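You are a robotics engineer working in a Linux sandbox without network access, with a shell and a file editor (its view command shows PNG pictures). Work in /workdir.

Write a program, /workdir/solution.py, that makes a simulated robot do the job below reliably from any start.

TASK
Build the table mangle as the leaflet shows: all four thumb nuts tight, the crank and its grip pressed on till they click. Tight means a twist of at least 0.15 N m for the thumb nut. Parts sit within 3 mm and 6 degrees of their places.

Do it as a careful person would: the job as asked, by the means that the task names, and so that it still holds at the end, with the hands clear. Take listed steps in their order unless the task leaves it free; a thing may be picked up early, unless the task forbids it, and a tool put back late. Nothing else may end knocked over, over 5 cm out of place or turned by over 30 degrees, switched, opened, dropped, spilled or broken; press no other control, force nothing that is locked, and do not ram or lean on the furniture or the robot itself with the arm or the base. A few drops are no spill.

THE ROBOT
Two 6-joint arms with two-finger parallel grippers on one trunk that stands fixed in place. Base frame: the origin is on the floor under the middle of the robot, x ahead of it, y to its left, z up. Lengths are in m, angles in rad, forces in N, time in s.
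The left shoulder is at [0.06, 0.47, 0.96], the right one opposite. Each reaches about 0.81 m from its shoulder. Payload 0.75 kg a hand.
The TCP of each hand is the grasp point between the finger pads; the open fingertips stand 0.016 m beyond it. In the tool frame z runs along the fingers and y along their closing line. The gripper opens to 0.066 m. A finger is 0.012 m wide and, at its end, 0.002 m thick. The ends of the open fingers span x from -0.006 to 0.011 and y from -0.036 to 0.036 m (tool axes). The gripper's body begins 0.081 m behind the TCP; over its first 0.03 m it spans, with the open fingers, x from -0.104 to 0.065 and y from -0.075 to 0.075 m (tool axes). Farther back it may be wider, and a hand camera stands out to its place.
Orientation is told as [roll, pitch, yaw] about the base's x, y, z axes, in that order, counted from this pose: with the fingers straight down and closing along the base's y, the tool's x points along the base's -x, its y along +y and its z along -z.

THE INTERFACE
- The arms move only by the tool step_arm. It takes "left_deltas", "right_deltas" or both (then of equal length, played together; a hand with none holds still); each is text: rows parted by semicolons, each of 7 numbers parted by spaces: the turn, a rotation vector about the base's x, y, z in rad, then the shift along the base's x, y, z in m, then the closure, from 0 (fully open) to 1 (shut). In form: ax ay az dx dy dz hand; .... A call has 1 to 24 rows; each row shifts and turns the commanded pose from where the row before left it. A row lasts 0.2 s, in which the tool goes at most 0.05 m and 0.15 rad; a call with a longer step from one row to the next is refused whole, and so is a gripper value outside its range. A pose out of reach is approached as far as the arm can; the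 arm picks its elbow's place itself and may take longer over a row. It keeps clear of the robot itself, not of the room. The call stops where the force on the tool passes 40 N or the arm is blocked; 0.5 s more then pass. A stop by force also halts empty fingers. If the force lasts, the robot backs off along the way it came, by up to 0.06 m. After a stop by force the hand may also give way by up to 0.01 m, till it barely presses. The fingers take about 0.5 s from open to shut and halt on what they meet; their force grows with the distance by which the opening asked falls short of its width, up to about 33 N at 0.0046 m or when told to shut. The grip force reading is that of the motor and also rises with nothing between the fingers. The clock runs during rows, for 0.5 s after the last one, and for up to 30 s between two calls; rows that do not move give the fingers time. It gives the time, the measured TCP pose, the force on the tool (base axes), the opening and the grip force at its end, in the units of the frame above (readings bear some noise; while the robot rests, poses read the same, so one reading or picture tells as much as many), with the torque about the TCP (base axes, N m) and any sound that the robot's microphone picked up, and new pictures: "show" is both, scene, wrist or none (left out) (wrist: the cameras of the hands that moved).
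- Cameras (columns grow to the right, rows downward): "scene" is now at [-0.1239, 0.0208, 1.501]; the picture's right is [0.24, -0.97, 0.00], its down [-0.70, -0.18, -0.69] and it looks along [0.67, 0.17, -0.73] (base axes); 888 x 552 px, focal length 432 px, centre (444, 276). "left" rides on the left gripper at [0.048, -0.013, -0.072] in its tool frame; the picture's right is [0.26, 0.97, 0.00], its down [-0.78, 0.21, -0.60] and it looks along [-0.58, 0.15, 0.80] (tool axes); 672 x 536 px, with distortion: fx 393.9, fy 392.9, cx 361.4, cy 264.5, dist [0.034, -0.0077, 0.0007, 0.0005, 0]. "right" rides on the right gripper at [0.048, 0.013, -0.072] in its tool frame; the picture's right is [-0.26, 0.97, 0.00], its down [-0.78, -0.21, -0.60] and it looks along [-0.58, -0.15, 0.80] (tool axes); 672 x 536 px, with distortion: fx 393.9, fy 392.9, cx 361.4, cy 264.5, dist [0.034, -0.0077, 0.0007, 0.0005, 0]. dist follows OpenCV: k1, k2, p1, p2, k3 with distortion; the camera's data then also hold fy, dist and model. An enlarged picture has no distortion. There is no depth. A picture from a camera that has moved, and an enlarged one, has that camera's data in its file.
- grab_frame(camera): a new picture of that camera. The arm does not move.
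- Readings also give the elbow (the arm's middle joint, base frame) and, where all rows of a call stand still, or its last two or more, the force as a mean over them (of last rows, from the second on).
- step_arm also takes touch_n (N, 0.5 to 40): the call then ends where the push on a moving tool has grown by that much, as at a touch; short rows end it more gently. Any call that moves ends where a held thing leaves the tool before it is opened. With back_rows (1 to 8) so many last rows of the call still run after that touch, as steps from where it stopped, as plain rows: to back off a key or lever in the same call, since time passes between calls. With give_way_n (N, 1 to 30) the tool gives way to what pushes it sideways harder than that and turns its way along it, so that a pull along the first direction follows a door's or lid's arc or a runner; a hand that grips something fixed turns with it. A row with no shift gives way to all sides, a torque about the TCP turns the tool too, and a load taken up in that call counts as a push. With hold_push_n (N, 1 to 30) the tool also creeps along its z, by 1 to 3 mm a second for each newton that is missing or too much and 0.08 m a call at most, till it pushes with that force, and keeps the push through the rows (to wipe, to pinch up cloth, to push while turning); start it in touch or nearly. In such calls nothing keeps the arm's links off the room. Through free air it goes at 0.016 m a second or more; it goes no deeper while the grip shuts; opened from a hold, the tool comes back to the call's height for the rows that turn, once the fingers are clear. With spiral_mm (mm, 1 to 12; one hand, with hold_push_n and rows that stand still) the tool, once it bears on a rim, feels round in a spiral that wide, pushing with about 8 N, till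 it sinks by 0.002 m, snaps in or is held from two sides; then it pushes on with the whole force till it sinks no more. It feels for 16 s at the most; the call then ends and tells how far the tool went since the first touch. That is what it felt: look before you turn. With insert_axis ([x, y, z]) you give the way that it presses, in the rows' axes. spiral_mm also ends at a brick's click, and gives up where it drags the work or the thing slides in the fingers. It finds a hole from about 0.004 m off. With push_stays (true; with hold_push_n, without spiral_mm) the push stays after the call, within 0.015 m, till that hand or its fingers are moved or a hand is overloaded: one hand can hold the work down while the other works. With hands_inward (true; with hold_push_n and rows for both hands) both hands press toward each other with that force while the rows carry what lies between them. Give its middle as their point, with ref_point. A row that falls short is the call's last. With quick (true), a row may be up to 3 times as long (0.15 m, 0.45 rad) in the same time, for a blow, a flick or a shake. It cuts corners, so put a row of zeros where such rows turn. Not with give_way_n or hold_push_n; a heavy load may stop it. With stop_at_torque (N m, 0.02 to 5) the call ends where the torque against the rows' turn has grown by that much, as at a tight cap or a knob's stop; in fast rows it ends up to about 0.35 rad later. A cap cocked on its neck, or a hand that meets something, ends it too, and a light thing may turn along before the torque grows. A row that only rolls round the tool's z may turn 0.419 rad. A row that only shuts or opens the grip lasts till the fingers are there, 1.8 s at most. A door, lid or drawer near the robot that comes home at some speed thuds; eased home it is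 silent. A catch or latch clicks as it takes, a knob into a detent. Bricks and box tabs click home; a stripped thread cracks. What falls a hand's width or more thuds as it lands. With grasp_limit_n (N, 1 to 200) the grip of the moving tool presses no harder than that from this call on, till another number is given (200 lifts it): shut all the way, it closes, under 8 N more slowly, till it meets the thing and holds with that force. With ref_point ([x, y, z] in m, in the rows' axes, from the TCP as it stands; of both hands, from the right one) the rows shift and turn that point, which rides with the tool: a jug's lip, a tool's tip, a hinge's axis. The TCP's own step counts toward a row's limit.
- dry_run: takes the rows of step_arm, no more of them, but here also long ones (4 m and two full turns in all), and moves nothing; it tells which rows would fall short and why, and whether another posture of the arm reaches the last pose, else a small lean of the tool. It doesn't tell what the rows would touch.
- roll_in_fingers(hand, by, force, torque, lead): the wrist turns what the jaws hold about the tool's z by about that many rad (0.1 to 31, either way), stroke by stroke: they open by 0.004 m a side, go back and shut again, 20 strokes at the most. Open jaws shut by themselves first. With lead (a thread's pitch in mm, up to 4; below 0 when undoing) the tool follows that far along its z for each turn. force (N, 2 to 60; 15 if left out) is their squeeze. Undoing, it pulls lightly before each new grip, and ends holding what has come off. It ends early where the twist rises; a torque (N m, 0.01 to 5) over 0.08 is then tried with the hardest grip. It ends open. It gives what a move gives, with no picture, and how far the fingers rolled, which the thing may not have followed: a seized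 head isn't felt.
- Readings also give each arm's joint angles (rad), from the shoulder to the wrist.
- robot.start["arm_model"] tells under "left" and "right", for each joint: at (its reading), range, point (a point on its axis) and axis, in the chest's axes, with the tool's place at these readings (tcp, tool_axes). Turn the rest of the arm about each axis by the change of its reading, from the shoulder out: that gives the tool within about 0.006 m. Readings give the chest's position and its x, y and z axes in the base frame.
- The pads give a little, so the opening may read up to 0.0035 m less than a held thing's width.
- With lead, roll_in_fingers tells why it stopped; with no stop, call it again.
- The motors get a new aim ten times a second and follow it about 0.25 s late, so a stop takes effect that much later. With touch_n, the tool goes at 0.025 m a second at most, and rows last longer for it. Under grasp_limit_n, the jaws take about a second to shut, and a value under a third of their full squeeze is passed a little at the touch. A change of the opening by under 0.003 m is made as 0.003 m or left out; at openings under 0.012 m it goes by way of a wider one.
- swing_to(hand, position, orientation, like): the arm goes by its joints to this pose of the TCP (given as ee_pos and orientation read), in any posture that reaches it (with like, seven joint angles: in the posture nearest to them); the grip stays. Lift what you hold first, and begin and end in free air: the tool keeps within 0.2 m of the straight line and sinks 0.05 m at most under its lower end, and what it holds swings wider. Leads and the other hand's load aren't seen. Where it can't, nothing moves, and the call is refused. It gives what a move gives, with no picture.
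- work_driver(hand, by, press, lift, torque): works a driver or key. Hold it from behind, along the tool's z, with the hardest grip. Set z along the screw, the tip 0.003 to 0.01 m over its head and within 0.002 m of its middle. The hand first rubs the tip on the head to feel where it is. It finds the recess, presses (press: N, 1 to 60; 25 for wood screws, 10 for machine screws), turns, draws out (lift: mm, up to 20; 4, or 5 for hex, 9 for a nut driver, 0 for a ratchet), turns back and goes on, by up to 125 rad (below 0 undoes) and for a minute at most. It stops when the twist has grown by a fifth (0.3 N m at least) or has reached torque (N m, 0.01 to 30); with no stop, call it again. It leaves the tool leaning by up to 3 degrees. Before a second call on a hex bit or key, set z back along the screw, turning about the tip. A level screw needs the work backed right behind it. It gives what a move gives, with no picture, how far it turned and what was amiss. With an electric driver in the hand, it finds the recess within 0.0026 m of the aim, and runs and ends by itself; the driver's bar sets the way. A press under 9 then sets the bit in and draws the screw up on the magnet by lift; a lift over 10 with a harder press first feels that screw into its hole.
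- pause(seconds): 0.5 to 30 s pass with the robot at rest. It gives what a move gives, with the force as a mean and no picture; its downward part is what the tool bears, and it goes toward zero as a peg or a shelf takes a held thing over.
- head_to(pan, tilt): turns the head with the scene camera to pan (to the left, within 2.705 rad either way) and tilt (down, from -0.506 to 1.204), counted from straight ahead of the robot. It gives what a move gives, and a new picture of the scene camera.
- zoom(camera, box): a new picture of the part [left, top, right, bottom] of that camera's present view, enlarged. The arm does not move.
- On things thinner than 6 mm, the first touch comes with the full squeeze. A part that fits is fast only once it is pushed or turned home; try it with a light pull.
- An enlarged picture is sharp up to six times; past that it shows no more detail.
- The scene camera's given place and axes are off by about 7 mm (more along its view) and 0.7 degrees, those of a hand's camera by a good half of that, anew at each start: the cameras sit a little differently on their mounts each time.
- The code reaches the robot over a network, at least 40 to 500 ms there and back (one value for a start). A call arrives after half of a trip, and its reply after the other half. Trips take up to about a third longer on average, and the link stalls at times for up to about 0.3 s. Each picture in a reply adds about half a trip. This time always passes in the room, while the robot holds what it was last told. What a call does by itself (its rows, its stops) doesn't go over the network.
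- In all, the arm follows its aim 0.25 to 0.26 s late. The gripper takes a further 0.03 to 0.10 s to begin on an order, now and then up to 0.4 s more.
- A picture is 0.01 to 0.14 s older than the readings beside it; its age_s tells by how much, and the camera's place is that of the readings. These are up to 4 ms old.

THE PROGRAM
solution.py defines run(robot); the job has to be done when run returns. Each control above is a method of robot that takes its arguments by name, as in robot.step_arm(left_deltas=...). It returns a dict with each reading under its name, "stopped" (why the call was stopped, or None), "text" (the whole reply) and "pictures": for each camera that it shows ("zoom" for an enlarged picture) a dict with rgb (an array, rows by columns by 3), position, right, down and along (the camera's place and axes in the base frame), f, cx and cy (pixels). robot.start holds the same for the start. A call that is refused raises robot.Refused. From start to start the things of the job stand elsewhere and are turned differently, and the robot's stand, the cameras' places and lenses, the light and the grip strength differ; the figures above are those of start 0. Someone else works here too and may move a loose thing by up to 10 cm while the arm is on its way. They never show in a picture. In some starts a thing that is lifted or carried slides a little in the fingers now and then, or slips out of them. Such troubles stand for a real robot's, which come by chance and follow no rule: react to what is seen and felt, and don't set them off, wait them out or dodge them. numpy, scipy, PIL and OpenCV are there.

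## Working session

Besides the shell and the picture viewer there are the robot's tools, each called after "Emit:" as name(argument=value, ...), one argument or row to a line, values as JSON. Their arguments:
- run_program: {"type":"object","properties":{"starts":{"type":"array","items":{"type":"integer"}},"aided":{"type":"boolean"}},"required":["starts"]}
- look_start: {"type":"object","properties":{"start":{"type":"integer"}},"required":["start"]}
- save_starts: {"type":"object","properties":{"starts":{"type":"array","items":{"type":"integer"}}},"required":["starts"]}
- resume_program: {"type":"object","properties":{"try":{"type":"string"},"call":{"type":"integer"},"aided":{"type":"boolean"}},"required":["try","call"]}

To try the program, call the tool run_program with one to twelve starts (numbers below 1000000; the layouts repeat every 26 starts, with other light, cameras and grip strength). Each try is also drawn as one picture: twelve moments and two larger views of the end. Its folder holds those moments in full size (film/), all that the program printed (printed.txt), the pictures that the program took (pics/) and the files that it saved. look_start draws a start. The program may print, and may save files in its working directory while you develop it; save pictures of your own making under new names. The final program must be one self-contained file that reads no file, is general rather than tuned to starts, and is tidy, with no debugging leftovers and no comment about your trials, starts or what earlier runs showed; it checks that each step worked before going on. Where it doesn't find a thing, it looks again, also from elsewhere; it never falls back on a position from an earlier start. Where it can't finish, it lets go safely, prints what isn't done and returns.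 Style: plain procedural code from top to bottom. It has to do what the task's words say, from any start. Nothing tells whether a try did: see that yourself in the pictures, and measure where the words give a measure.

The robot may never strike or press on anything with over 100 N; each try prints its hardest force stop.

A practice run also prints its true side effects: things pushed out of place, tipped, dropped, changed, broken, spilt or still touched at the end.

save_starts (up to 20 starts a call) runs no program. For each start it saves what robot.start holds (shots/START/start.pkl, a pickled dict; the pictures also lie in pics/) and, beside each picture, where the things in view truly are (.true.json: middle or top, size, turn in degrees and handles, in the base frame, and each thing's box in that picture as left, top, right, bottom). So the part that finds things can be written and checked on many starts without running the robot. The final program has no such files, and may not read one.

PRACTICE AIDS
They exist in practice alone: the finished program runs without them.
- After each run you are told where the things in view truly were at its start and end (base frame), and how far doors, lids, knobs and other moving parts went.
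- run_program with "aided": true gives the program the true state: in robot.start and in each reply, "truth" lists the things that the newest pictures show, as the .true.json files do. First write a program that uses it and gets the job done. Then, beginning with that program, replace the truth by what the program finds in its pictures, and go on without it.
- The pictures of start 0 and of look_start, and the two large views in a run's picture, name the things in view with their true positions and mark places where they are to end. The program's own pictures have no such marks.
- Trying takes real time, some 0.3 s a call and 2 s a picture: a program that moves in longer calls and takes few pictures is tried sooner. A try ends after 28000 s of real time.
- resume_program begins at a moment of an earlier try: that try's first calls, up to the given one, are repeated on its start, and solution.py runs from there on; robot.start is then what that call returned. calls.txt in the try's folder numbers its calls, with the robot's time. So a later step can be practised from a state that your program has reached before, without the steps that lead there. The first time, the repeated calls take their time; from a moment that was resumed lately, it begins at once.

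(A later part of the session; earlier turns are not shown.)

```bash
cd /workdir && cat src/50_arm.py src/55_look.py
```

```text
# ---------------------------------------------------------------- the arms
# All poses are in the bench's frame: the base frame, shifted to the middle of the mangle's base.

UPPER_ARM, ARM_BEND, FOREARM, HAND = 0.30585, 0.19595, 0.3, 0.2
JOINT_RANGE = np.array([[-3.0, 3.0], [-1.78, 1.2], [0.25, 3.05], [-2.9, 2.9], [0.12, 2.15], [-2.9, 2.9]])
JOINT_FRICTION = np.array([1.8, 21.5, 5.5, 2, 3.5, 2]) * 1e-3
JOINT_STIFFNESS = np.array([160, 200, 200, 65, 125, 15.0])
JOINT_NOISE = np.array([1.0, 2.2, 2.2, 1.2, 1.5, 1.2]) * 1e-3
FINGERS_DOWN = np.diag([-1.0, 1.0, -1.0])
OPENING = 0.066
TIP = np.array([3.4, 0, 16]) * MM

# The readings are off by a part that is fixed in the bench's frame, a part that is fixed in the
# tool's frame, and a part that wanders as the arm moves. Pictures keep an estimate of all three.
WANDER = spread(3, 0.7)
FIRST_ERROR = block_diag(spread(11, 2), spread(2.5, 2.7), WANDER)


def new_hand(side, start):
    chest = np.array(start["chest position"])
    hand = {"side": side, "sign": -1 if side == "left" else 1, "shoulder": chest + start["arm_model"][side]["point"][1],
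            "error": np.zeros(18), "cov": FIRST_ERROR.copy(), "friction": JOINT_FRICTION.copy(), "way": np.zeros(6),
            "closure": 1 - min(start[side + "_grip_width"] / OPENING, 1), "held": None, "width": start[side + "_grip_width"], "mount score": 0.45}
    hand["q"] = np.array(start[side + "_joint angles"])[[0, 1, 3, 4, 5, 6]]
    hand["aim"], hand["read"] = hand["q"].copy(), told_pose(start, side)
    hand["mount"] = inverse(hand["read"]) @ view_of(start["pictures"][side])["told"]
    return hand


def told_pose(reply, side):
    roll, pitch, yaw = reply[side + "_orientation"]
    return pose(reply[side + "_ee_pos"], turn(yaw * Z) @ turn(pitch * Y) @ turn(roll * X) @ FINGERS_DOWN)


def links(hand, q):
    """The poses of the upper arm, the forearm and the tool, and how each joint moves the tool."""
    s = hand["sign"]
    waist = turn(s * q[0] * Z)
    upper, bent = waist @ turn((q[1] + ARM_BEND) * Y), waist @ turn((q[1] + q[2]) * Y)
    elbow = hand["shoulder"] + upper[:, 2] * UPPER_ARM
    wrist, rolled = elbow + bent[:, 2] * FOREARM, bent @ turn(s * q[3] * Z)
    R = rolled @ turn(q[4] * Y) @ turn(s * q[5] * Z)
    tcp = wrist + R[:, 2] * HAND
    axes = np.array([s * Z, waist[:, 1], waist[:, 1], s * bent[:, 2], rolled[:, 1], s * R[:, 2]])
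    levers = tcp - np.array([hand["shoulder"], hand["shoulder"], elbow, wrist, wrist, wrist])
    return pose(hand["shoulder"], upper), pose(wrist, rolled), pose(tcp, R), np.vstack([np.cross(axes, levers).T, axes.T])


def truly(hand, read):
    """Where the tool truly is when it reads so."""
    fixed, own, wander = hand["error"].reshape(3, 6)
    R = read[:3, :3]
    return pose(read[:3, 3] + fixed[:3] + wander[:3] + R @ own[:3], turn(fixed[3:] + wander[3:]) @ R @ turn(own[3:]))


def tool(hand):
    return truly(hand, hand["read"])


def joints_for(hand, T):
    """The joint angles that truly put the tool at the poses T, and how much of the reach is left."""
    fixed, own, wander = hand["error"].reshape(3, 6)
    R = turn(-fixed[3:] - wander[3:]) @ T[..., :3, :3] @ turn(-own[3:])
    return joints_reading(hand, T[..., :3, 3] - fixed[:3] - wander[:3] - R @ own[:3], R)


def joints_reading(hand, point, R):
    """The joint angles at which the tool reads so, and how much of the reach is left."""
    wrist = point - HAND * R[..., 2] - hand["shoulder"]
    distance, heading = np.linalg.norm(wrist, axis=-1), np.arctan2(wrist[..., 1], wrist[..., 0])
    bend = np.arccos(np.clip((distance ** 2 - UPPER_ARM ** 2 - FOREARM ** 2) / (2 * UPPER_ARM * FOREARM), -1, 1))
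    lean = np.arccos(wrist[..., 2] / distance) - np.arctan2(FOREARM * np.sin(bend), UPPER_ARM + FOREARM * np.cos(bend))
    ch, sh, cp, sp = np.cos(heading), np.sin(heading), np.cos(lean + bend), np.sin(lean + bend)
    M = np.stack([np.stack(row, axis=-1) for row in ((cp * ch, cp * sh, -sp), (-sh, ch, 0 * ch), (sp * ch, sp * sh, cp))], axis=-2) @ R
    s = hand["sign"]
    q = np.stack([s * heading, lean - ARM_BEND, bend + ARM_BEND, s * np.arctan2(M[..., 1, 2], M[..., 0, 2]),
                  np.arccos(np.clip(M[..., 2, 2], -1, 1)), s * np.arctan2(M[..., 2, 1], -M[..., 2, 0])], axis=-1)
    return q, UPPER_ARM + FOREARM - distance


def reachable(hand, T):
    """The joint angles for one pose, or None."""
    q, left = joints_for(hand, T)
    return q if left > MM and np.all((q > JOINT_RANGE[:, 0]) & (q < JOINT_RANGE[:, 1])) else None


def error_map(hand):
    R = hand["read"][:3, :3]
    return np.hstack([np.eye(6), block_diag(R, R), np.eye(6)])


def rig_of(hand):
    return {"pivot": tool(hand)[:3, 3], "cov": error_map(hand) @ hand["cov"] @ error_map(hand).T}


def learn_error(hand, step, cov):
    """Takes in that a picture found the tool this step from where it was thought to be."""
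    before, H = rig_of(hand)["cov"], error_map(hand)
    gain = hand["cov"] @ H.T @ np.linalg.inv(before)
    wanted = nudge(step, tool(hand)[:3, 3]) @ tool(hand)
    for _ in range(2):
        hand["error"] += gain @ step_of(wanted @ inverse(tool(hand)), tool(hand)[:3, 3])
    hand["cov"] -= gain @ (before - cov) @ gain.T
    hand["cov"][12:, 12:] += spread(0.25, 0.08)
    carry_along(hand)


def carry_along(hand):
    thing = hand["held"]
    if thing:
        T = tool(hand) @ hand["grasp"]
        R = block_diag(*[T[:3, :3] @ thing["pose"][:3, :3].T] * 2)
        thing.update(pose=T, cov=R @ thing["cov"] @ R.T)


def take_readings(cell, reply):
    """Notes the sounds and the arms' readings. The joint angles are rounded; the tool's position refines them."""
    cell["sounds"] += str(reply.get("heard", ""))
    for side, hand in cell["hands"].items():
        if side + "_ee_pos" in reply:
            q = np.array(reply[side + "_joint angles"])[[0, 1, 3, 4, 5, 6]]
            _, _, read, J = links(hand, q)
            finer = np.array(reply[side + "_ee_pos"]) - cell["origin"] - read[:3, 3]
            q = q + J[:3].T @ np.linalg.solve(J[:3] @ J[:3].T + 0.12 * np.eye(3), finer)
            read = links(hand, q)[2]
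            kept = np.exp(-norm((q - hand["q"]) * [1, 1, 1, 0.5, 0.5, 0.3]) / 1.2)
            fade = np.r_[np.ones(12), np.full(6, kept)]
            hand["error"] *= fade
            hand["cov"] = hand["cov"] * np.outer(fade, fade)
            hand["cov"][12:, 12:] += (1 - kept ** 2) * WANDER
            hand.update(q=q, read=read, width=reply[side + "_grip_width"], wrench=np.r_[reply[side + "_contact_force"], reply[side + "_wrist_torque"]])
            carry_along(hand)
    return reply


def bodies(hand, q=None, width=None, T=None):
    """The arm's parts as things, the fingers first."""
    q, width = hand["q"] if q is None else q, hand["width"] if width is None else width
    upper, forearm, read, _ = links(hand, q)
    T = truly(hand, read) if T is None else T
    fix = T @ inverse(read)
    return [thing_at("left finger", T @ pose(Y * width / 2), rides=True), thing_at("right finger", T @ pose(-Y * width / 2), rides=True),
            thing_at("palm", T, rides=True), thing_at("wrist", T, rides=True),
            thing_at("forearm", fix @ forearm, rides=True), thing_at("upper arm", upper)]


def sag_of(hand, q):
    """How far the joints come to rest beyond their command, by the arm's own weight."""
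    return np.array([0, 0.053 * norm((links(hand, q)[1][:3, 3] - hand["shoulder"])[:2]), 0.005, 0, 0, 0])


def steps_between(hand, a, b, pace):
    """The turns and shifts of the command that take the arm from one posture to another, each short enough for a row."""
    for count in range(1 + int(np.abs(b - a).sum() / 0.4 / pace), 400):
        poses = [links(hand, q - sag_of(hand, q))[2] for q in np.linspace(a, b, count + 1)]
        steps = [np.r_[turn_vector(B[:3, :3] @ A[:3, :3].T), B[:3, 3] - A[:3, 3]] for A, B in zip(poses, poses[1:])]
        if all(norm(step[:3]) < 0.14 * pace and norm(step[3:]) < 0.044 * pace for step in steps):
            break
    return steps


def send(cell, hand, aims, closures=None, **options):
    """Plays one row for each aim (joint angles), or several rows where the step is too long for one."""
    rows = []
    for aim, closure in zip(aims, closures or [hand["closure"]] * len(aims)):
        rows += [" ".join("%.7f" % v for v in (*step, closure)) for step in steps_between(hand, hand["aim"], aim, 3.1 if options.get("quick") else 1.0)]
        hand["aim"], hand["closure"] = aim.copy(), closure
    return play(cell, hand, rows, **options)


def play(cell, hand, rows, **options):
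    """Plays rows in as few calls as it takes. A stop sets the command on the tool, so it is then raised by the sag again."""
    calls = -(-len(rows) // 24)
    for k in range(calls):
        part = rows[k * len(rows) // calls:(k + 1) * len(rows) // calls]
        reply = take_readings(cell, cell["robot"].step_arm(**{hand["side"] + "_deltas": "; ".join(part)}, **options))
        if reply["stopped"]:
            hand["aim"] = hand["q"] + sag_of(hand, hand["q"])
            break
    return reply


def friction_of(hand, q):
    """How far each joint trails its aim. The shoulder's friction grows with the load on it."""
    upper, forearm, _, _ = links(hand, q)
    load = 1.15 if hand["held"] and hand["held"]["shape"]["radius"] > 0.07 else 1.0
    return hand["friction"] * np.r_[1, load * (0.25 + 1.5 * norm((forearm - upper)[:2, 3])), 1, 1, 1, 1]


def follow(cell, hand, path, contact=False, again=2):
    """Takes the joints along a path, one row for each of its points, leading each by its friction.

    In free air, a move that ends far off its mark is made up for.
    """
    start, aims, way = hand["q"], [], np.zeros(6)
    for before, q in zip([start] + list(path), path):
        way = np.where(np.abs(q - before) > 2e-5, np.sign(q - before), way)
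        aims.append(q + way * friction_of(hand, q))
    reply = send(cell, hand, aims + [aims[-1]] * 2 + [path[-1]])
    if reply["stopped"]:
        relax(cell, hand)
    elif not contact:
        short = (path[-1] - hand["q"]) * way
        stuck = (np.abs(hand["q"] - start) < 1e-3) & (short > 1e-3)
        if np.abs(path[-1] - start).max() < 0.25:
            reversed_ = way * hand["way"] < 0
            hand["friction"] = np.clip(hand["friction"] + 0.08 * reversed_ * np.clip(short, -0.012, 0.012), 0.6 * JOINT_FRICTION, 1.8 * JOINT_FRICTION)
        hand["aim"] = np.where(way != 0, hand["q"] - way * stuck * 0.15 * hand["friction"], hand["aim"])
        hand["way"] = np.where(way != 0, way, hand["way"])
        if again and norm(links(hand, path[-1])[2][:3, 3] - hand["read"][:3, 3]) > 14 * MM:
            return follow(cell, hand, np.linspace(hand["q"], path[-1], 4)[1:], again=again - 1)
    return reply


def relax(cell, hand):
    """Takes back what the aim lies beyond the tool."""
    return send(cell, hand, [hand["q"].copy()])


def trace(cell, hand, poses, **options):
    """Moves the tool through the poses, as far as it reaches."""
    offset, path = hand["q"] - joints_for(hand, tool(hand))[0], []
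    for T in poses:
        q = reachable(hand, T)
        if q is None:
            break
        path.append(q + offset)
    return follow(cell, hand, path, **options) if path else None


def glide(cell, hand, goal, pace=8 * MM, pivot=None, **options):
    """Moves the tool to a goal so that the pivot, by default the tool's own point, goes along a straight line."""
    T = tool(hand)
    pivot = T[:3, 3] if pivot is None else pivot
    step = step_of(goal @ inverse(T), pivot)
    count = 1 + int(max(norm(step[:3]), norm(step[3:]) * 0.1) / pace)
    return trace(cell, hand, [nudge(step * k / count, pivot) @ T for k in range(1, count + 1)], **options)


def misfit(hand, goal, point, lever, loose):
    """The weights and the weighted step from the tool to a goal. Along loose a miss matters less."""
    T = tool(hand)
    arm = carry(T, point) - T[:3, 3]
    weights = block_diag(np.eye(3) - 0.7 * np.outer(loose, loose), np.diag(np.ones(3) * lever))
    weights[:3, 3:] = weights[:3, :3] @ np.cross(np.eye(3), arm).T
    return weights, weights @ step_of(goal @ inverse(T), T[:3, 3])


def correct(cell, hand, goal, point=TIP, lever=0.03, loose=Z):
    """One small move toward a goal, by just those joints whose moving gains more than it scatters."""
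    weights, miss = misfit(hand, goal, point, lever, loose)
    J, best = weights @ links(hand, hand["q"])[3], (miss @ miss, None)
    for chosen in range(1, 64):
        moving = np.array([chosen >> k & 1 for k in range(6)], bool)
        change = np.zeros(6)
        change[moving] = np.linalg.solve(J[:, moving].T @ J[:, moving] + 2e-4 * np.eye(moving.sum()), J[:, moving].T @ miss)
        cost = np.sum((miss - J @ change) ** 2) + np.sum((J * JOINT_NOISE)[:, moving] ** 2) * 0.6 + 2e-4 * change @ change
        if cost < best[0]:
            best = (cost, change)
    if best[1] is not None:
        hand["aim"] = np.where(best[1] != 0, hand["aim"], hand["q"])
        follow(cell, hand, [hand["q"] + best[1]])
    return best[1] is not None


def settle(cell, hand, goal, tolerance, point=TIP, lever=0.03, loose=Z):
    """Corrects till the readings put the tool within the tolerance of a goal."""
    for _ in range(5):
        if norm(misfit(hand, goal, point, lever, loose)[1]) < tolerance or not correct(cell, hand, goal, point, lever, loose):
            break
    return norm(misfit(hand, goal, point, lever, loose)[1])


def push(cell, hand, force, point):
    """Aims so far beyond where the tool is that the soft joints put a force on a point. False if the call was stopped."""
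    torque = links(hand, hand["q"])[3].T @ np.r_[force, np.cross(point - tool(hand)[:3, 3], force)]
    aim = hand["q"] + torque / JOINT_STIFFNESS + 0.7 * np.clip(torque / JOINT_STIFFNESS / 0.01, -1, 1) * friction_of(hand, hand["q"])
    return not send(cell, hand, [(hand["aim"] + aim) / 2, aim, aim, aim])["stopped"]


def closure_for(width):
    return float(np.clip(1 - width / OPENING, 0, 1))


def set_fingers(cell, hand, width):
    hand["closure"] = closure_for(width)
    return play(cell, hand, ["0 0 0 0 0 0 %.4f" % hand["closure"]])


# ---------------------------------------------------------------- looking

# A hand's camera sees too little of these, so the head looks at them too.
LONG_PARTS = ("drip pan", "drive roller", "top roller", "top bar")
PUSH_FITS = ("crank", "grip")
BASE_DRIFT = spread((0.06, 0.06, 0.002), (0.002, 0.002, 0.02))


def screens_of(cell, but=None):
    """What can stand in the way of a camera or a hand, apart from the parts and their holders."""
    arms = [dict(body, rides=False) for hand in cell["hands"].values() if hand is not but for body in bodies(hand)]
    return [thing_at("table", np.eye(4)), thing_at("leaflet", np.eye(4)), thing_at("platform", pose(cell["chest"] - cell["origin"]))] + arms


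def fixed(things):
    return [{key: value for key, value in thing.items() if key != "cov"} for thing in things]


def among(thing, things):
    return any(thing is other for other in things)


def without(things, *these):
    return [thing for thing in things if not among(thing, these)]


def widened(item, factor):
    return dict(item, cov=item["cov"] * factor ** 2)


def fixed_fingers(hand):
    return [dict(body, rides=False) for body in bodies(hand, T=tool(hand))[:2]]


def hand_view(cell, hand):
    reply = take_readings(cell, cell["robot"].grab_frame(camera=hand["side"]))
    return dict(view_of(reply["pictures"][hand["side"]]), pose=tool(hand) @ hand["mount"], rides=True)


def scene_view(cell, points, margin=12):
    """An enlarged picture from the head of the space around the points."""
    pixels = project(cell["scene"], points)[0]
    middle, half = (pixels.max(0) + pixels.min(0)) / 2, (pixels.max(0) - pixels.min(0)) / 2 + margin
    size = np.array(cell["scene"]["size"])
    half = size * np.clip((half / size).max(), 1 / 12, 0.5)
    middle = np.clip(middle, half, size - half)
    reply = take_readings(cell, cell["robot"].zoom(camera="scene", box=[int(round(v)) for v in (*(middle - half), *(middle + half))]))
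    view = view_of(reply["pictures"]["zoom"])
    return dict(view, pose=cell["scene"]["fix"] @ view["told"])


def calibrate_mount(cell, hand):
    """Finds from the fingers' outlines how the camera truly sits on the hand. Edges within the dark fingers are hidden for the search."""
    view = dict(hand_view(cell, hand), pose=hand["mount"])
    fingers = [dict(body, rides=False) for body in bodies(hand, T=np.eye(4))[:2]]
    rig, light = {"pivot": hand["mount"][:3, 3], "cov": spread(4.5, 0.4)}, view["rgb"].max(2, keepdims=True)
    outlines = dict(view, rgb=np.maximum(light, np.uint8(0.55 * np.median(light[silhouette(view, fingers) == 0]))).repeat(3, 2), smooth={})
    for seen in (view, outlines):
        fit = match([view], fingers, (), rig, (4, 4), search(seen, fingers, (), rig, count=6)["steps"])
        if fit["score"] > hand["mount score"]:
            hand.update({"mount": fit["views"][0]["pose"], "mount score": fit["score"]})


def slip_of(hand, shift, angle):
    """The covariance of the held part's step when it slides (mm) and pivots (degrees) between the pads."""
    R = tool(hand)[:3, :3]
    lever = np.eye(6)
    lever[:3, 3:] = np.cross(np.eye(3), middle_of(hand["held"]) - carry(tool(hand), TIP)).T
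    lever = lever @ block_diag(R, R)
    return lever @ spread(shift * np.array([1, 0.06, 1]), angle * np.array([0.15, 1, 0.15])) @ lever.T


def evidence(fit):
    """How many more edge points of a fit found an edge than would by chance."""
    return fit["counts"].sum() * (fit["score"] - 0.25)


def find_held(view, hand, others):
    """The fit of the held part, searched for more widely where it shows less well than it did."""
    part = hand["held"]
    fit, prior = search(view, [part], others), part
    if fit["score"] < max(0.5, part["best"] - 0.07):
        slipped = dict(part, cov=part["cov"] + slip_of(hand, 8, 8))
        wide = max(scatter(view, [slipped], others), key=merit)
        if wide["score"] > fit["score"] + 0.08 and evidence(wide) > evidence(fit) + 8:
            fit, prior = wide, slipped
    part["best"] = max(fit["score"], part["best"] - 0.02)
    return fit, prior


def checked_merit(fit, screens):
    """A fit's merit, less what it gets wrong of the wood's border."""
    shown, due, zone = wood_of(fit["views"][0], fit["things"] + [ridden(thing, fit["lift"]) for thing in screens])
    return merit(fit) - 0.1 * cv2.erode((zone & (shown != due)).astype(np.uint8), np.ones((3, 3), np.uint8)).sum() / (fit["counts"].sum() + 100)


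def find_hand(view, hand, marks, screens):
    """The fit of the bench in a hand's picture. Parallel edges can mislead, so a wider search may overrule it."""
    rig = rig_of(hand)
    fit = search(view, marks, screens, rig)
    rivals = scatter(view, marks, screens, dict(rig, cov=rig["cov"] + 4 * WANDER), 6)
    least = max(map(merit, [fit] + rivals)) - 0.07
    value, rival = max(((checked_merit(rival, screens), rival) for rival in [fit] + rivals if merit(rival) > least), key=lambda pair: pair[0])
    if value > checked_merit(fit, screens) + max(0.055, 12 / (rival["counts"].sum() + 1)):
        fit = rival
        hand["cov"][12:, 12:] += 4 * WANDER
    for factor in (2, 4):
        if fit["score"] < 0.36:
            wide = search(view, marks, screens, widened(rig, factor), count=6)
            if wide["score"] > fit["score"] + max(0.06, 18 / (wide["counts"].sum() + 1)):
                fit = wide
                hand["cov"][12:, 12:] += rig["cov"] * factor ** 2
    return fit


def look(cell, hand, focus=()):
    """Takes a picture and learns from it where the hand, what it holds and the things near it are.

    The things in focus are searched for one by one. Each thing's "score" and "count" then tell how
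    well and how much of it the picture showed. Gives the view, or None if the bench wasn't recognised.
    """
    view, held = hand_view(cell, hand), hand["held"]
    screens = screens_of(cell, hand) + [dict(body, margin=0.6 * MM) for body in bodies(hand, T=tool(hand))[:2]]
    things = [thing for thing in cell["things"] if thing is held or among(thing, focus) or in_view(view, thing)]
    priors, steps, in_hand = list(things), np.zeros((len(things) + 1, 6)), []
    for k, thing in enumerate(things):
        if thing is held:
            fit, priors[k] = find_held(view, hand, screens + without(things, held))
            steps[k + 1], in_hand = fit["steps"][1], fixed(fit["things"])
    fit = find_hand(view, hand, fixed(without(things, held)), screens + in_hand)
    if fit["score"] < 0.2 and fit["counts"].sum() > 120:
        return None
    steps[0], aligned = fit["steps"][0], dict(fit["views"][0], rides=False)
    for k, thing in enumerate(things):
        if among(thing, focus):
            others = [ridden(t, fit["lift"]) for t in screens + in_hand] + without(things, held, thing)
            steps[k + 1] = search(aligned, [thing], others)["steps"][1]
    watched = [t for t in things if t["name"] in LONG_PARTS and (t is held or among(t, focus) and not t.get("mounted"))
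               or t["name"] in PUSH_FITS and (t is held and focus or t.get("mounted") and among(t, focus))][:1]
    views = [view] + [dict(scene_view(cell, carry(t["pose"], t["shape"]["corners"])), screens=bodies(hand, T=tool(hand))[2:]) for t in watched]
    fit = match(views, priors, screens, rig_of(hand), (12, 7, 4) if watched else (7, 4), steps)
    learn_error(hand, fit["steps"][0], fit["covs"][0])
    for k, thing in enumerate(things):
        thing.update(score=fit["scores"][k], count=fit["counts"][k])
        if "cov" in thing and thing["count"] >= 15 and thing["score"] > 0.28:
            drift = BASE_DRIFT if thing["name"] == "base" else spread(0.15, 0.2 * min(1, 0.03 / thing["shape"]["radius"]))
            thing.update(pose=fit["things"][k]["pose"], cov=fit["covs"][k + 1] + drift)
            if thing is held:
                hand["grasp"] = inverse(tool(hand)) @ thing["pose"]
    return dict(fit["views"][0], rides=False)
```

```bash
cd /workdir && cat src/60_plan.py src/80_handle.py
```

```text
# ---------------------------------------------------------------- planning

HOVER = 45 * MM
NEVER = 1e4
RELAY_COST = 6.0
LEAST_ROOM = 0.6 * MM
GRASPS, CLEAR = {}, {}


def grasps_of(name):
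    """All grasps of a kind of part: the tool's poses in the part's frame, their widths and costs."""
    if name not in GRASPS:
        rows = []
        for centre, line, width, depth, cost in KINDS[name]["pinches"]:
            for y in (line, -line):
                x = unit(np.cross(y, Z if abs(y[2]) < 0.9 else Y))
                for spin in spins(Y, 36):
                    R = np.column_stack([x, y, np.cross(x, y)]) @ spin
                    if name not in ("drive roller", "top roller") or R[2, 2] < -0.7:
                        rows.append((pose(np.array(centre) * MM + R @ (depth * MM * Z - TIP), R), width * MM, cost))
        GRASPS[name] = [np.array(column) for column in zip(*rows)]
    return GRASPS[name]


def posture_cost(hand, T, floor):
    """How awkward the poses T are for an arm; NEVER where it can't reach or dips under the floor."""
    q, left = joints_for(hand, T)
    margin = np.minimum(q - JOINT_RANGE[:, 0], JOINT_RANGE[:, 1] - q)
    corners = np.vstack([SHAPES["palm"]["corners"], SHAPES["wrist"]["corners"]])
    lowest = T[..., 2, 3] + (T[..., 2, :3] @ corners.T).min(-1)
    tight = (ramp(margin, np.array([0, 0, 0, 0.8, 0.45, 0.5]) + 1e-6, 0) ** 2).sum(-1)
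    cost = 2 * tight + 4 * ramp(left, 0.045, 0.008) ** 2 + 0.6 * np.arccos(np.clip(-T[..., 2, 2], -1, 1)) ** 2 \
        + 0.04 * (q[..., 3] ** 2 + q[..., 5] ** 2)
    return np.where((left > 0.008) & (margin.min(-1) > 0.04) & (lowest > floor + 3 * MM), cost, NEVER)


def room_at(hand, T, width, obstacles, limit=5 * MM):
    """How much room the hand has at a pose. Its body, being less surely placed, counts as nearer."""
    q = reachable(hand, T)
    if q is None:
        return -1.0
    for k, body in enumerate(bodies(hand, q, width, T)[:5]):
        scale = 1 if k < 2 else 2.5
        limit = gap_to(body, obstacles, limit * scale) / scale
        if limit <= 0:
            break
    return limit


def backed(T, distance):
    return T @ pose(-distance * Z)


def opening_for(hand, T, width, obstacles):
    """How wide to open at a grasp, and the room that leaves on the way in or out."""
    best = (-1.0, width)
    for extra in (14 * MM, 10 * MM, 6.5 * MM):
        room = 5 * MM
        for distance in (0, 10 * MM, 22 * MM, HOVER):
            room = room_at(hand, backed(T, distance), min(width + extra, OPENING), obstacles, room) if room > best[0] else room
        best = max(best, (room, min(width + extra, OPENING)))
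        if room > 3.2 * MM:
            break
    return best[1], best[0]


def stop_cost(hand, stop, grasp, width, obstacles, part):
    """What it costs to take or leave a part at a stop, and to move it along the stop's way. Less room will do for one that is already held."""
    T = stop["pose"] @ grasp
    if room_at(hand, T, width + 6.5 * MM, obstacles, MM) < LEAST_ROOM * (1 if part else 0.1):
        return NEVER
    room = opening_for(hand, T, width, obstacles + part)[1]
    for distance in np.linspace(0, stop["travel"], 2 + int(stop["travel"] / (25 * MM)))[1:]:
        room = room_at(hand, pose(stop["way"] * distance) @ T, width, obstacles, room) if room > 0 else room
    return NEVER if room < LEAST_ROOM * (1 if part else 0.1) else 2.5 * ramp(room, 3.2 * MM, MM) ** 2 + 8 * (room < MM)


def free_spots(cell, part, obstacles):
    """A few places on the board with room for a part, where the arms reach well."""
    radius, spots = part["shape"]["radius"], []
    points = np.vstack([carry(t["pose"], t["shape"]["wire"]) for t in obstacles if t["name"] in KINDS or t["name"] in ("holders", "base")])
    grid = np.array([(x, y, 0) for x in np.arange(-0.225, 0.07, 0.01) for y in np.arange(-0.365, 0.37, 0.01)])
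    room = cKDTree(points[:, :2]).query(grid[:, :2])[0] - radius
    for thing in obstacles:
        if thing["name"] in ("base", "drip pan"):
            local = carry(inverse(thing["pose"]), grid)[:, :2]
            room[np.all((local > thing["shape"]["low"][:2]) & (local < thing["shape"]["high"][:2]), axis=1)] = -1
    reaches = np.array([np.linalg.norm((grid - hand["shoulder"])[:, :2], axis=1) for hand in cell["hands"].values()])
    inside = np.array([edge_distance(point) for point in grid]) > radius + 6 * MM
    for reach, count in ((reaches.max(0), 3), (reaches[0], 1), (reaches[1], 1)):
        cost = np.where(inside & (room > 6 * MM), 10 * np.maximum(reach, 0.5) + 1.5 * ramp(room, 0.035, 0) ** 2, NEVER)
        for _ in range(count):
            for spot_ in spots:
                cost[np.linalg.norm(grid - spot_, axis=1) < 0.035] = NEVER
            if cost.min() < NEVER:
                spots.append(grid[cost.argmin()])
    return spots


def lift_for(cell, part):
    """How far a part has to be lifted to come free. Only on the base can it be between guides."""
    lift, others = HOVER, without(cell["things"], part)
    while np.all(np.abs(middle_of(part)[:2]) < [0.06, 0.113]) and gap_to(dict(part, pose=pose((lift - 12 * MM) * Z) @ part["pose"]), others, 3 * MM) < 3 * MM:
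        lift += 10 * MM
    return lift


def lowered(name, R, place):
    """The pose of a part, turned by R, that touches the board at a place."""
    T = centred(name, R, place)
    return pose(-Z * carry(T, SHAPES[name]["corners"])[:, 2].min()) @ T


def resting_poses(cell, part, obstacles):
    """Where a part can be put down for a while: where it lay, on the board, in its rack, or the pan across the racked rollers."""
    name, rests = part["name"], [part["lay"]] if "lay" in part and gap_to(dict(part, pose=pose(2 * MM * Z) @ part["lay"]), obstacles, MM) > 0 else []
    racked = [t for t in obstacles if t["name"].endswith("roller") and norm(t["pose"][:3, 3] - KINDS[t["name"]]["homes"][0][:3, 3]) < 8 * MM]
    if name == "drip pan" and len(racked) == 2:
        rests += [spot(-156.2, y, 44, turn(yaw * DEG * Z)) for y in (-25, 0) for yaw in (0, 90, 180, 270)]
    if name.endswith("roller"):
        return rests + KINDS[name]["homes"]
    return rests + [lowered(name, R, place) for place in free_spots(cell, part, obstacles) for R in lying_turns(name, 12)]


def cheapest_chain(cost, own, rests):
    """The cheapest series of (stop, arm, grasp) from the first stop, by way of rests, to a goal."""
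    goals = 1 + rests
    levels = [cost[goals:].min(0)]
    leaving = []
    for _ in range(2 if rests else 0):
        leaving.append((cost[1:goals] + own + levels[-1]).reshape(rests, -1))
        levels.append(np.minimum(levels[0], (cost[1:goals] + RELAY_COST + leaving[-1].min(1)[:, None, None]).min(0)))
    total = cost[0] + own + levels[-1]
    (arm, grasp), stop, chain = np.unravel_index(total.argmin(), total.shape), 0, []
    for level in range(len(levels) - 1, -1, -1):
        chain.append((stop, arm, grasp))
        if levels[level][arm, grasp] >= levels[0][arm, grasp]:
            return total.min(), chain + [(goals + cost[goals:, arm, grasp].argmin(), arm, grasp)]
        rest = (cost[1:goals, arm, grasp] + leaving[level - 1].min(1)).argmin()
        chain.append((1 + rest, arm, grasp))
        stop, (arm, grasp) = 1 + rest, np.unravel_index(leaving[level - 1][rest].argmin(), total.shape)


def rough_costs(hands, stop, grasps, widths):
    """What each grasp costs each arm at a stop, going only by its reach, the board under the fingers and where its camera looks."""
    T, floor = stop["pose"] @ grasps, stop.get("floor", 0.0)
    tips = T[:, 2, 3] + T[:, 2, :3] @ TIP - np.abs(T[:, 2, 1]) * (widths / 2 + 4 * MM) - np.abs(T[:, 2, 0]) * 4.5 * MM
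    possible = (T[:, 2, 2] < 0.15) & (tips > floor) & (widths > stop.get("width", 0))
    cost = np.full((len(hands), len(grasps)), NEVER, np.float32)
    for arm, hand in enumerate(hands):
        blind = ramp(T[possible, :3, :3] @ hand["mount"][:3, 2] @ stop["way"], -0.35, 0.35) * (abs(stop["way"][2]) < 0.5)
        cost[arm, possible] = stop["cost"] + 3 * blind + np.maximum(*(posture_cost(hand, pose(stop["way"] * distance) @ T[possible], floor)
                                                                      for distance in (0, stop["travel"])))
    return cost


def fits_round(name, g):
    """Whether the hand, in the part's grasp number g, stays clear of the part itself."""
    if (name, g) not in CLEAR:
        T, width = grasps_of(name)[0][g], grasps_of(name)[1][g] + 2.4 * MM
        hand = [thing_at("left finger", T @ pose(Y * width / 2)), thing_at("right finger", T @ pose(-Y * width / 2)), thing_at("palm", T)]
        CLEAR[name, g] = gap_to(thing_at(name, np.eye(4)), hand, MM) > 0.3 * MM
    return CLEAR[name, g]


def best_chain(cost, own, rests, extra_cost, limit):
    """The cheapest chain and its cost. Only entries that matter get their extra cost, which is slow to find."""
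    checked = np.zeros(cost.shape, bool)
    cost += np.float32(0.15)
    for count in range(3000):
        if count % 50 == 0:
            columns = np.nonzero((cost.min(1) < NEVER / 2).sum(0) > 1)[0]
            table = np.ascontiguousarray(cost[:, :, columns])
        total, chain = cheapest_chain(table, own[columns].astype(np.float32), rests) if len(columns) else (NEVER, [])
        if total > limit:
            break
        unchecked = [(k, arm, column) for k, arm, column in chain if not checked[k, arm, columns[column]]]
        if not unchecked:
            return total, [(k, arm, columns[column]) for k, arm, column in chain]
        for k, arm, column in sorted(unchecked, key=lambda entry: 0 < entry[0] <= rests):
            entry = (k, arm, columns[column])
            extra = extra_cost(*entry)
            cost[entry] += extra - 0.15
            checked[entry], table[:, :, column] = True, cost[:, :, columns[column]]
            if cost[entry] > NEVER / 2:
                break
    return NEVER, None


def plan(cell, part, goals):
    """How to get a part to one of the goals, putting it down on the way for a new grasp where needed.

    Gives the hand, the grasp and its width for the first stretch, and the goal or the resting pose at
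    which that stretch ends. None if there is no way.
    """
    hands, obstacles = list(cell["hands"].values()), without(cell["things"], part) + screens_of(cell)[:3]
    grasps, widths, own = grasps_of(part["name"])
    holder = next((k for k, hand in enumerate(hands) if hand["held"] is part), None)
    if holder is not None:
        grasps, widths, own = np.r_[grasps, [inverse(hands[holder]["grasp"])]], np.r_[widths, hands[holder]["pinch"]], np.r_[own, NEVER]
    known, route = {}, None

    def extra_cost(k, arm, g):
        if k == 0 and holder is not None:
            return 0.0
        if own[g] < NEVER and not fits_round(part["name"], g):
            cost[:, :, g] = NEVER
            return 0.0
        key = (k == 0, arm, round(widths[g], 4), np.round(stops[k]["pose"] @ grasps[g], 4).tobytes())
        if key not in known:
            known[key] = stop_cost(hands[arm], stops[k], grasps[g], widths[g], obstacles, [dict(part, pose=stops[k]["pose"])] * int(own[g] < NEVER))
        return known[key]

    for with_rests in (False, True):
        rests = resting_poses(cell, part, obstacles) if with_rests else []
        stops = [{"pose": T, "way": Z, "travel": HOVER, "cost": 0.0} for T in [part["pose"]] + rests] + goals
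        stops[0]["travel"] = lift_for(cell, part)
        stops[0]["floor"] = -10 * MM if edge_distance(middle_of(part)) < part["shape"]["radius"] + 15 * MM else 0.0
        cost = np.array([rough_costs(hands, stop, grasps, widths) for stop in stops])
        if holder is not None:
            cost[0] = NEVER
            cost[0, holder, -1] = -NEVER
        for grasp, arm in part.get("failed", []):
            cost[0, arm] += 1.0 * (np.abs(grasps - grasp).max((1, 2)) < 0.3) * (holder is None)
        total, chain = best_chain(cost, own, len(rests), extra_cost, route["cost"] if route else NEVER / 2)
        if chain:
            k, arm, g = chain[1]
            route = {"hand": hands[arm], "grasp": grasps[g], "width": widths[g], "stop": stops[k], "cost": total, "stretches": len(chain) // 2}
        if total < RELAY_COST + 2:
            break
    return route


def arm_room(cell, hand, q, obstacles, limit):
    parts = bodies(hand, q)
    held = [dict(hand["held"], pose=parts[2]["pose"] @ hand["grasp"])] if hand["held"] else []
    for body in held + parts[:5]:
        limit = gap_to(body, obstacles, limit)
    return limit


def joint_line(hand, a, b):
    """Points on the straight line between two postures, one for each row."""
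    poses = [links(hand, a + (b - a) * share)[2] for share in np.linspace(0, 1, 9)]
    count = 1 + int(8 * max(max(norm(Q[:3, 3] - P[:3, 3]) / 0.03, norm(turn_vector(Q[:3, :3] @ P[:3, :3].T)) / 0.115) for P, Q in zip(poses, poses[1:])))
    return [a + (b - a) * k / count for k in range(1, count + 1)]


def travel(cell, hand, goal):
    """Takes the arm through free air to a posture, raising it from the shoulder as far as is needed."""
    obstacles = without(cell["things"], hand["held"]) + screens_of(cell, hand)
    ends = [(links(hand, q)[2][:3, 3], arm_room(cell, hand, q, obstacles, 0.025)) for q in (hand["q"], goal)]
    tucks = [np.array([0, -a, b, 0, 0, 0]) for a, b in ((0, 0), (0.08, 0), (0.18, 0), (0.32, 0.05), (0.5, 0.2), (0.75, 0.4))]
    best = (-np.inf, None)
    for up, down in sorted(((a, b) for a in tucks for b in tucks), key=lambda pair: -1.3 * pair[0][1] - pair[1][1] + abs(pair[0][1] - pair[1][1])):
        corners, path, spare = [hand["q"], hand["q"] + up, goal + down, goal], [], 0.0
        for a, b in zip(corners, corners[1:]):
            path += joint_line(hand, a, b) + [b] * (b is not goal) if norm(b - a) > 1e-9 else []
        for q in path[:-1]:
            point = links(hand, q)[2][:3, 3]
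            needed = min([0.022] + [room - 3 * MM + 0.15 * norm(point - end) for end, room in ends])
            spare = min(spare, arm_room(cell, hand, q, obstacles, 0.025) - needed)
            if spare <= best[0]:
                break
        if spare > best[0]:
            best = (spare, path)
        if spare >= 0:
            break
    return not follow(cell, hand, best[1] or [goal])["stopped"]


# ---------------------------------------------------------------- taking and leaving parts

def obstacles_for(cell, hand):
    return without(cell["things"], hand["held"]) + screens_of(cell)[:3]


def forget(cell, part):
    cell["things"] = without(cell["things"], part)


def confirm(cell, hand, part):
    """Looks at a loose part from close by. False if it doesn't lie as it was thought to."""
    before = part["pose"]
    part["cov"] = LEANING if part["leaning"] else RESTING
    view = look(cell, hand, [part])
    if view is None:
        return False
    screens = screens_of(cell, hand) + fixed_fingers(hand)
    if part["shape"]["radius"] < 0.05:
        others = without(cell["things"], part) + screens
        view = with_masks(view, others)
        rating = fitted([view], part, others)["rating"]
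        for rival in identify(view, part["name"], project(view, middle_of(part))[0], others, rating < 0.45)[:1]:
            if rival["rating"] > max(0.3, rating + (0.12 if part.get("studied") else 0.04)) and gap_to(rival, [t for t in others if t["name"] in KINDS], MM) > -3 * MM:
                part.update(pose=rival["pose"], leaning=rival["leaning"], cov=LEANING if rival["leaning"] else RESTING, score=1.0, studied=False)
                rating = rival["rating"]
        part.update(rating=rating, score=part["score"] * (rating > 0.2))
    if part["score"] < 0.3:
        forget(cell, part)
        find_parts(cell, [view], screens)
        return False
    return norm(middle_of(part) - carry(before, part["shape"]["middle"])) < 8 * MM and norm(turn_vector(part["pose"][:3, :3] @ before[:3, :3].T)) < 12 * DEG


def pinched(hand, part, grasp):
    """The part's pose in the tool's frame once the fingers have centred and squared it."""
    T = inverse(tool(hand)) @ part["pose"]
    middle, line, axis = carry(T @ grasp, TIP), T[:3, :3] @ grasp[:3, 1], T[:3, :3] @ KINDS[part["name"]].get("axis", grasp[:3, 1])
    squared = turn_between(axis, unit(axis * [1, 0, 1])) if abs(axis[1]) < 0.5 else turn_between(line, Y)
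    return nudge(np.r_[0, -middle[1], 0, turn_vector(squared)], middle) @ T


def holds(hand):
    return hand["width"] > max(0.6 * hand["pinch"] - 2 * MM, 0.4 * MM) or hand["pinch"] < 4 * MM


def let_go(cell, hand, width):
    part = hand["held"]
    relax(cell, hand)
    if part:
        hand["held"], part["rides"] = None, False
    set_fingers(cell, hand, width)


def withdraw(cell, hand, distance=HOVER):
    glide(cell, hand, backed(tool(hand), 12 * MM), 5 * MM)
    glide(cell, hand, backed(tool(hand), distance - 12 * MM), 12 * MM)


def reach_for(cell, hand, part, grasp, width):
    """Brings the open fingers round a part. False if the part isn't as it was thought to be."""
    park(cell, other_hand(cell, hand))
    set_fingers(cell, hand, OPENING)
    for _ in range(2):
        q = reachable(hand, backed(part["pose"] @ grasp, HOVER))
        if q is None or not travel(cell, hand, q):
            return False
        if norm(rig_of(hand)["cov"].diagonal()[:3]) < (9 * MM) ** 2:
            break
        look(cell, hand)
    if not (look(cell, hand, [part]) if part.get("mounted") or part.pop("astray", False) else confirm(cell, hand, part)):
        return False
    opening, room = opening_for(hand, part["pose"] @ grasp, width, obstacles_for(cell, hand))
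    if room < 0.5 * MM:
        return False
    set_fingers(cell, hand, opening)
    for distance in (16 * MM, 0):
        glide(cell, hand, backed(part["pose"] @ grasp, distance), 6 * MM)
        for _ in range(3):
            if not look(cell, hand, [part]) or part["score"] < 0.25 and part["count"] > 30:
                withdraw(cell, hand, HOVER - distance)
                return False
            goal, loose = backed(part["pose"] @ grasp, distance), tool(hand)[:3, 2] if distance else tool(hand)[:3, 1] * 0.5
            miss = norm(misfit(hand, goal, TIP, 0.02, loose)[1])
            if miss > 1.0 * MM:
                settle(cell, hand, goal, 0.8 * MM, TIP, 0.02, loose)
            if miss < 3 * MM:
                break
    return True


def pick(cell, part, route):
    """Takes a part as the route says and lifts it. False if that didn't work."""
    hand, grasp, width = route["hand"], route["grasp"], route["width"]
    part.setdefault("failed", []).append((grasp, list(cell["hands"]).index(hand["side"])))
    if not reach_for(cell, hand, part, grasp, width):
        return False
    opening = hand["width"]
    hand.update(pinch=width, grasp=pinched(hand, part, grasp))
    set_fingers(cell, hand, 0.0)
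    if not holds(hand) or hand["width"] > width + 3 * MM:
        let_go(cell, hand, opening)
        withdraw(cell, hand)
        return False
    R = block_diag(*[tool(hand)[:3, :3]] * 2)
    hand["held"] = part
    if not part["leaning"] and middle_of(part)[2] < 0.08 and lift_for(cell, part) <= HOVER:
        part["lay"] = part["pose"]
    part.update(rides=True, failed=[], leaning=False, best=0.6, cov=R @ spread((1.2, 0.5, 1.2), (2.5, 3, 1.5)) @ R.T)
    carry_along(hand)
    glide(cell, hand, pose(lift_for(cell, part) * Z) @ tool(hand), 6 * MM)
    return still_held(cell, hand)


def still_held(cell, hand, focus=()):
    """Looks at what the hand holds. If it has slipped out, the hand opens and the part counts as missing."""
    part = hand["held"]
    part["cov"] = part["cov"] + slip_of(hand, 0.7, 1.2)
    if holds(hand):
        look(cell, hand, focus)
        if holds(hand) and (hand["pinch"] > 4 * MM or part.get("score", 1) > 0.25):
            return True
    hand["held"] = None
    forget(cell, part)
    set_fingers(cell, hand, min(OPENING, hand["pinch"] + 10 * MM))
    return False


def put_down(cell, hand, rest):
    """Leaves the held part at a resting pose."""
    part = hand["held"]

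    def target(height):
        return pose(height * Z) @ rest @ inverse(hand["grasp"])

    q = reachable(hand, target(HOVER))
    if q is None or not travel(cell, hand, q) or not still_held(cell, hand):
        return
    glide(cell, hand, target(8 * MM))
    if not still_held(cell, hand):
        return
    settle(cell, hand, target(5 * MM), 1.5 * MM)
    glide(cell, hand, target(-1.5 * MM), 3 * MM, contact=True)
    opening = opening_for(hand, tool(hand), hand["pinch"], obstacles_for(cell, hand))[0]
    let_go(cell, hand, opening)
    part.update(pose=pose((middle_of(part) - carry(rest, part["shape"]["middle"])) * [1, 1, 0]) @ rest, cov=RESTING, rating=1.0)
    withdraw(cell, hand)


def set_aside(cell, hand):
    """Lowers the held part onto a free spot, if need be just as it hangs, and lets go."""
    part, obstacles = hand["held"], obstacles_for(cell, hand)
    rests = [lowered(part["name"], yaw @ part["pose"][:3, :3], place) for place in free_spots(cell, part, obstacles) for yaw in spins(Z, 12)]
    rests = [pose(height * MM * Z) @ T for height in (0, 5, 12, 25) for T in rests + resting_poses(cell, part, obstacles)]
    for rest in rests:
        T = rest @ inverse(hand["grasp"])
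        if hand["held"] and posture_cost(hand, pose(HOVER * Z) @ T, 0) < NEVER and room_at(hand, T, hand["pinch"] + 6 * MM, obstacles) > LEAST_ROOM:
            put_down(cell, hand, rest)
    part.update(leaning=True, studied=False)
```

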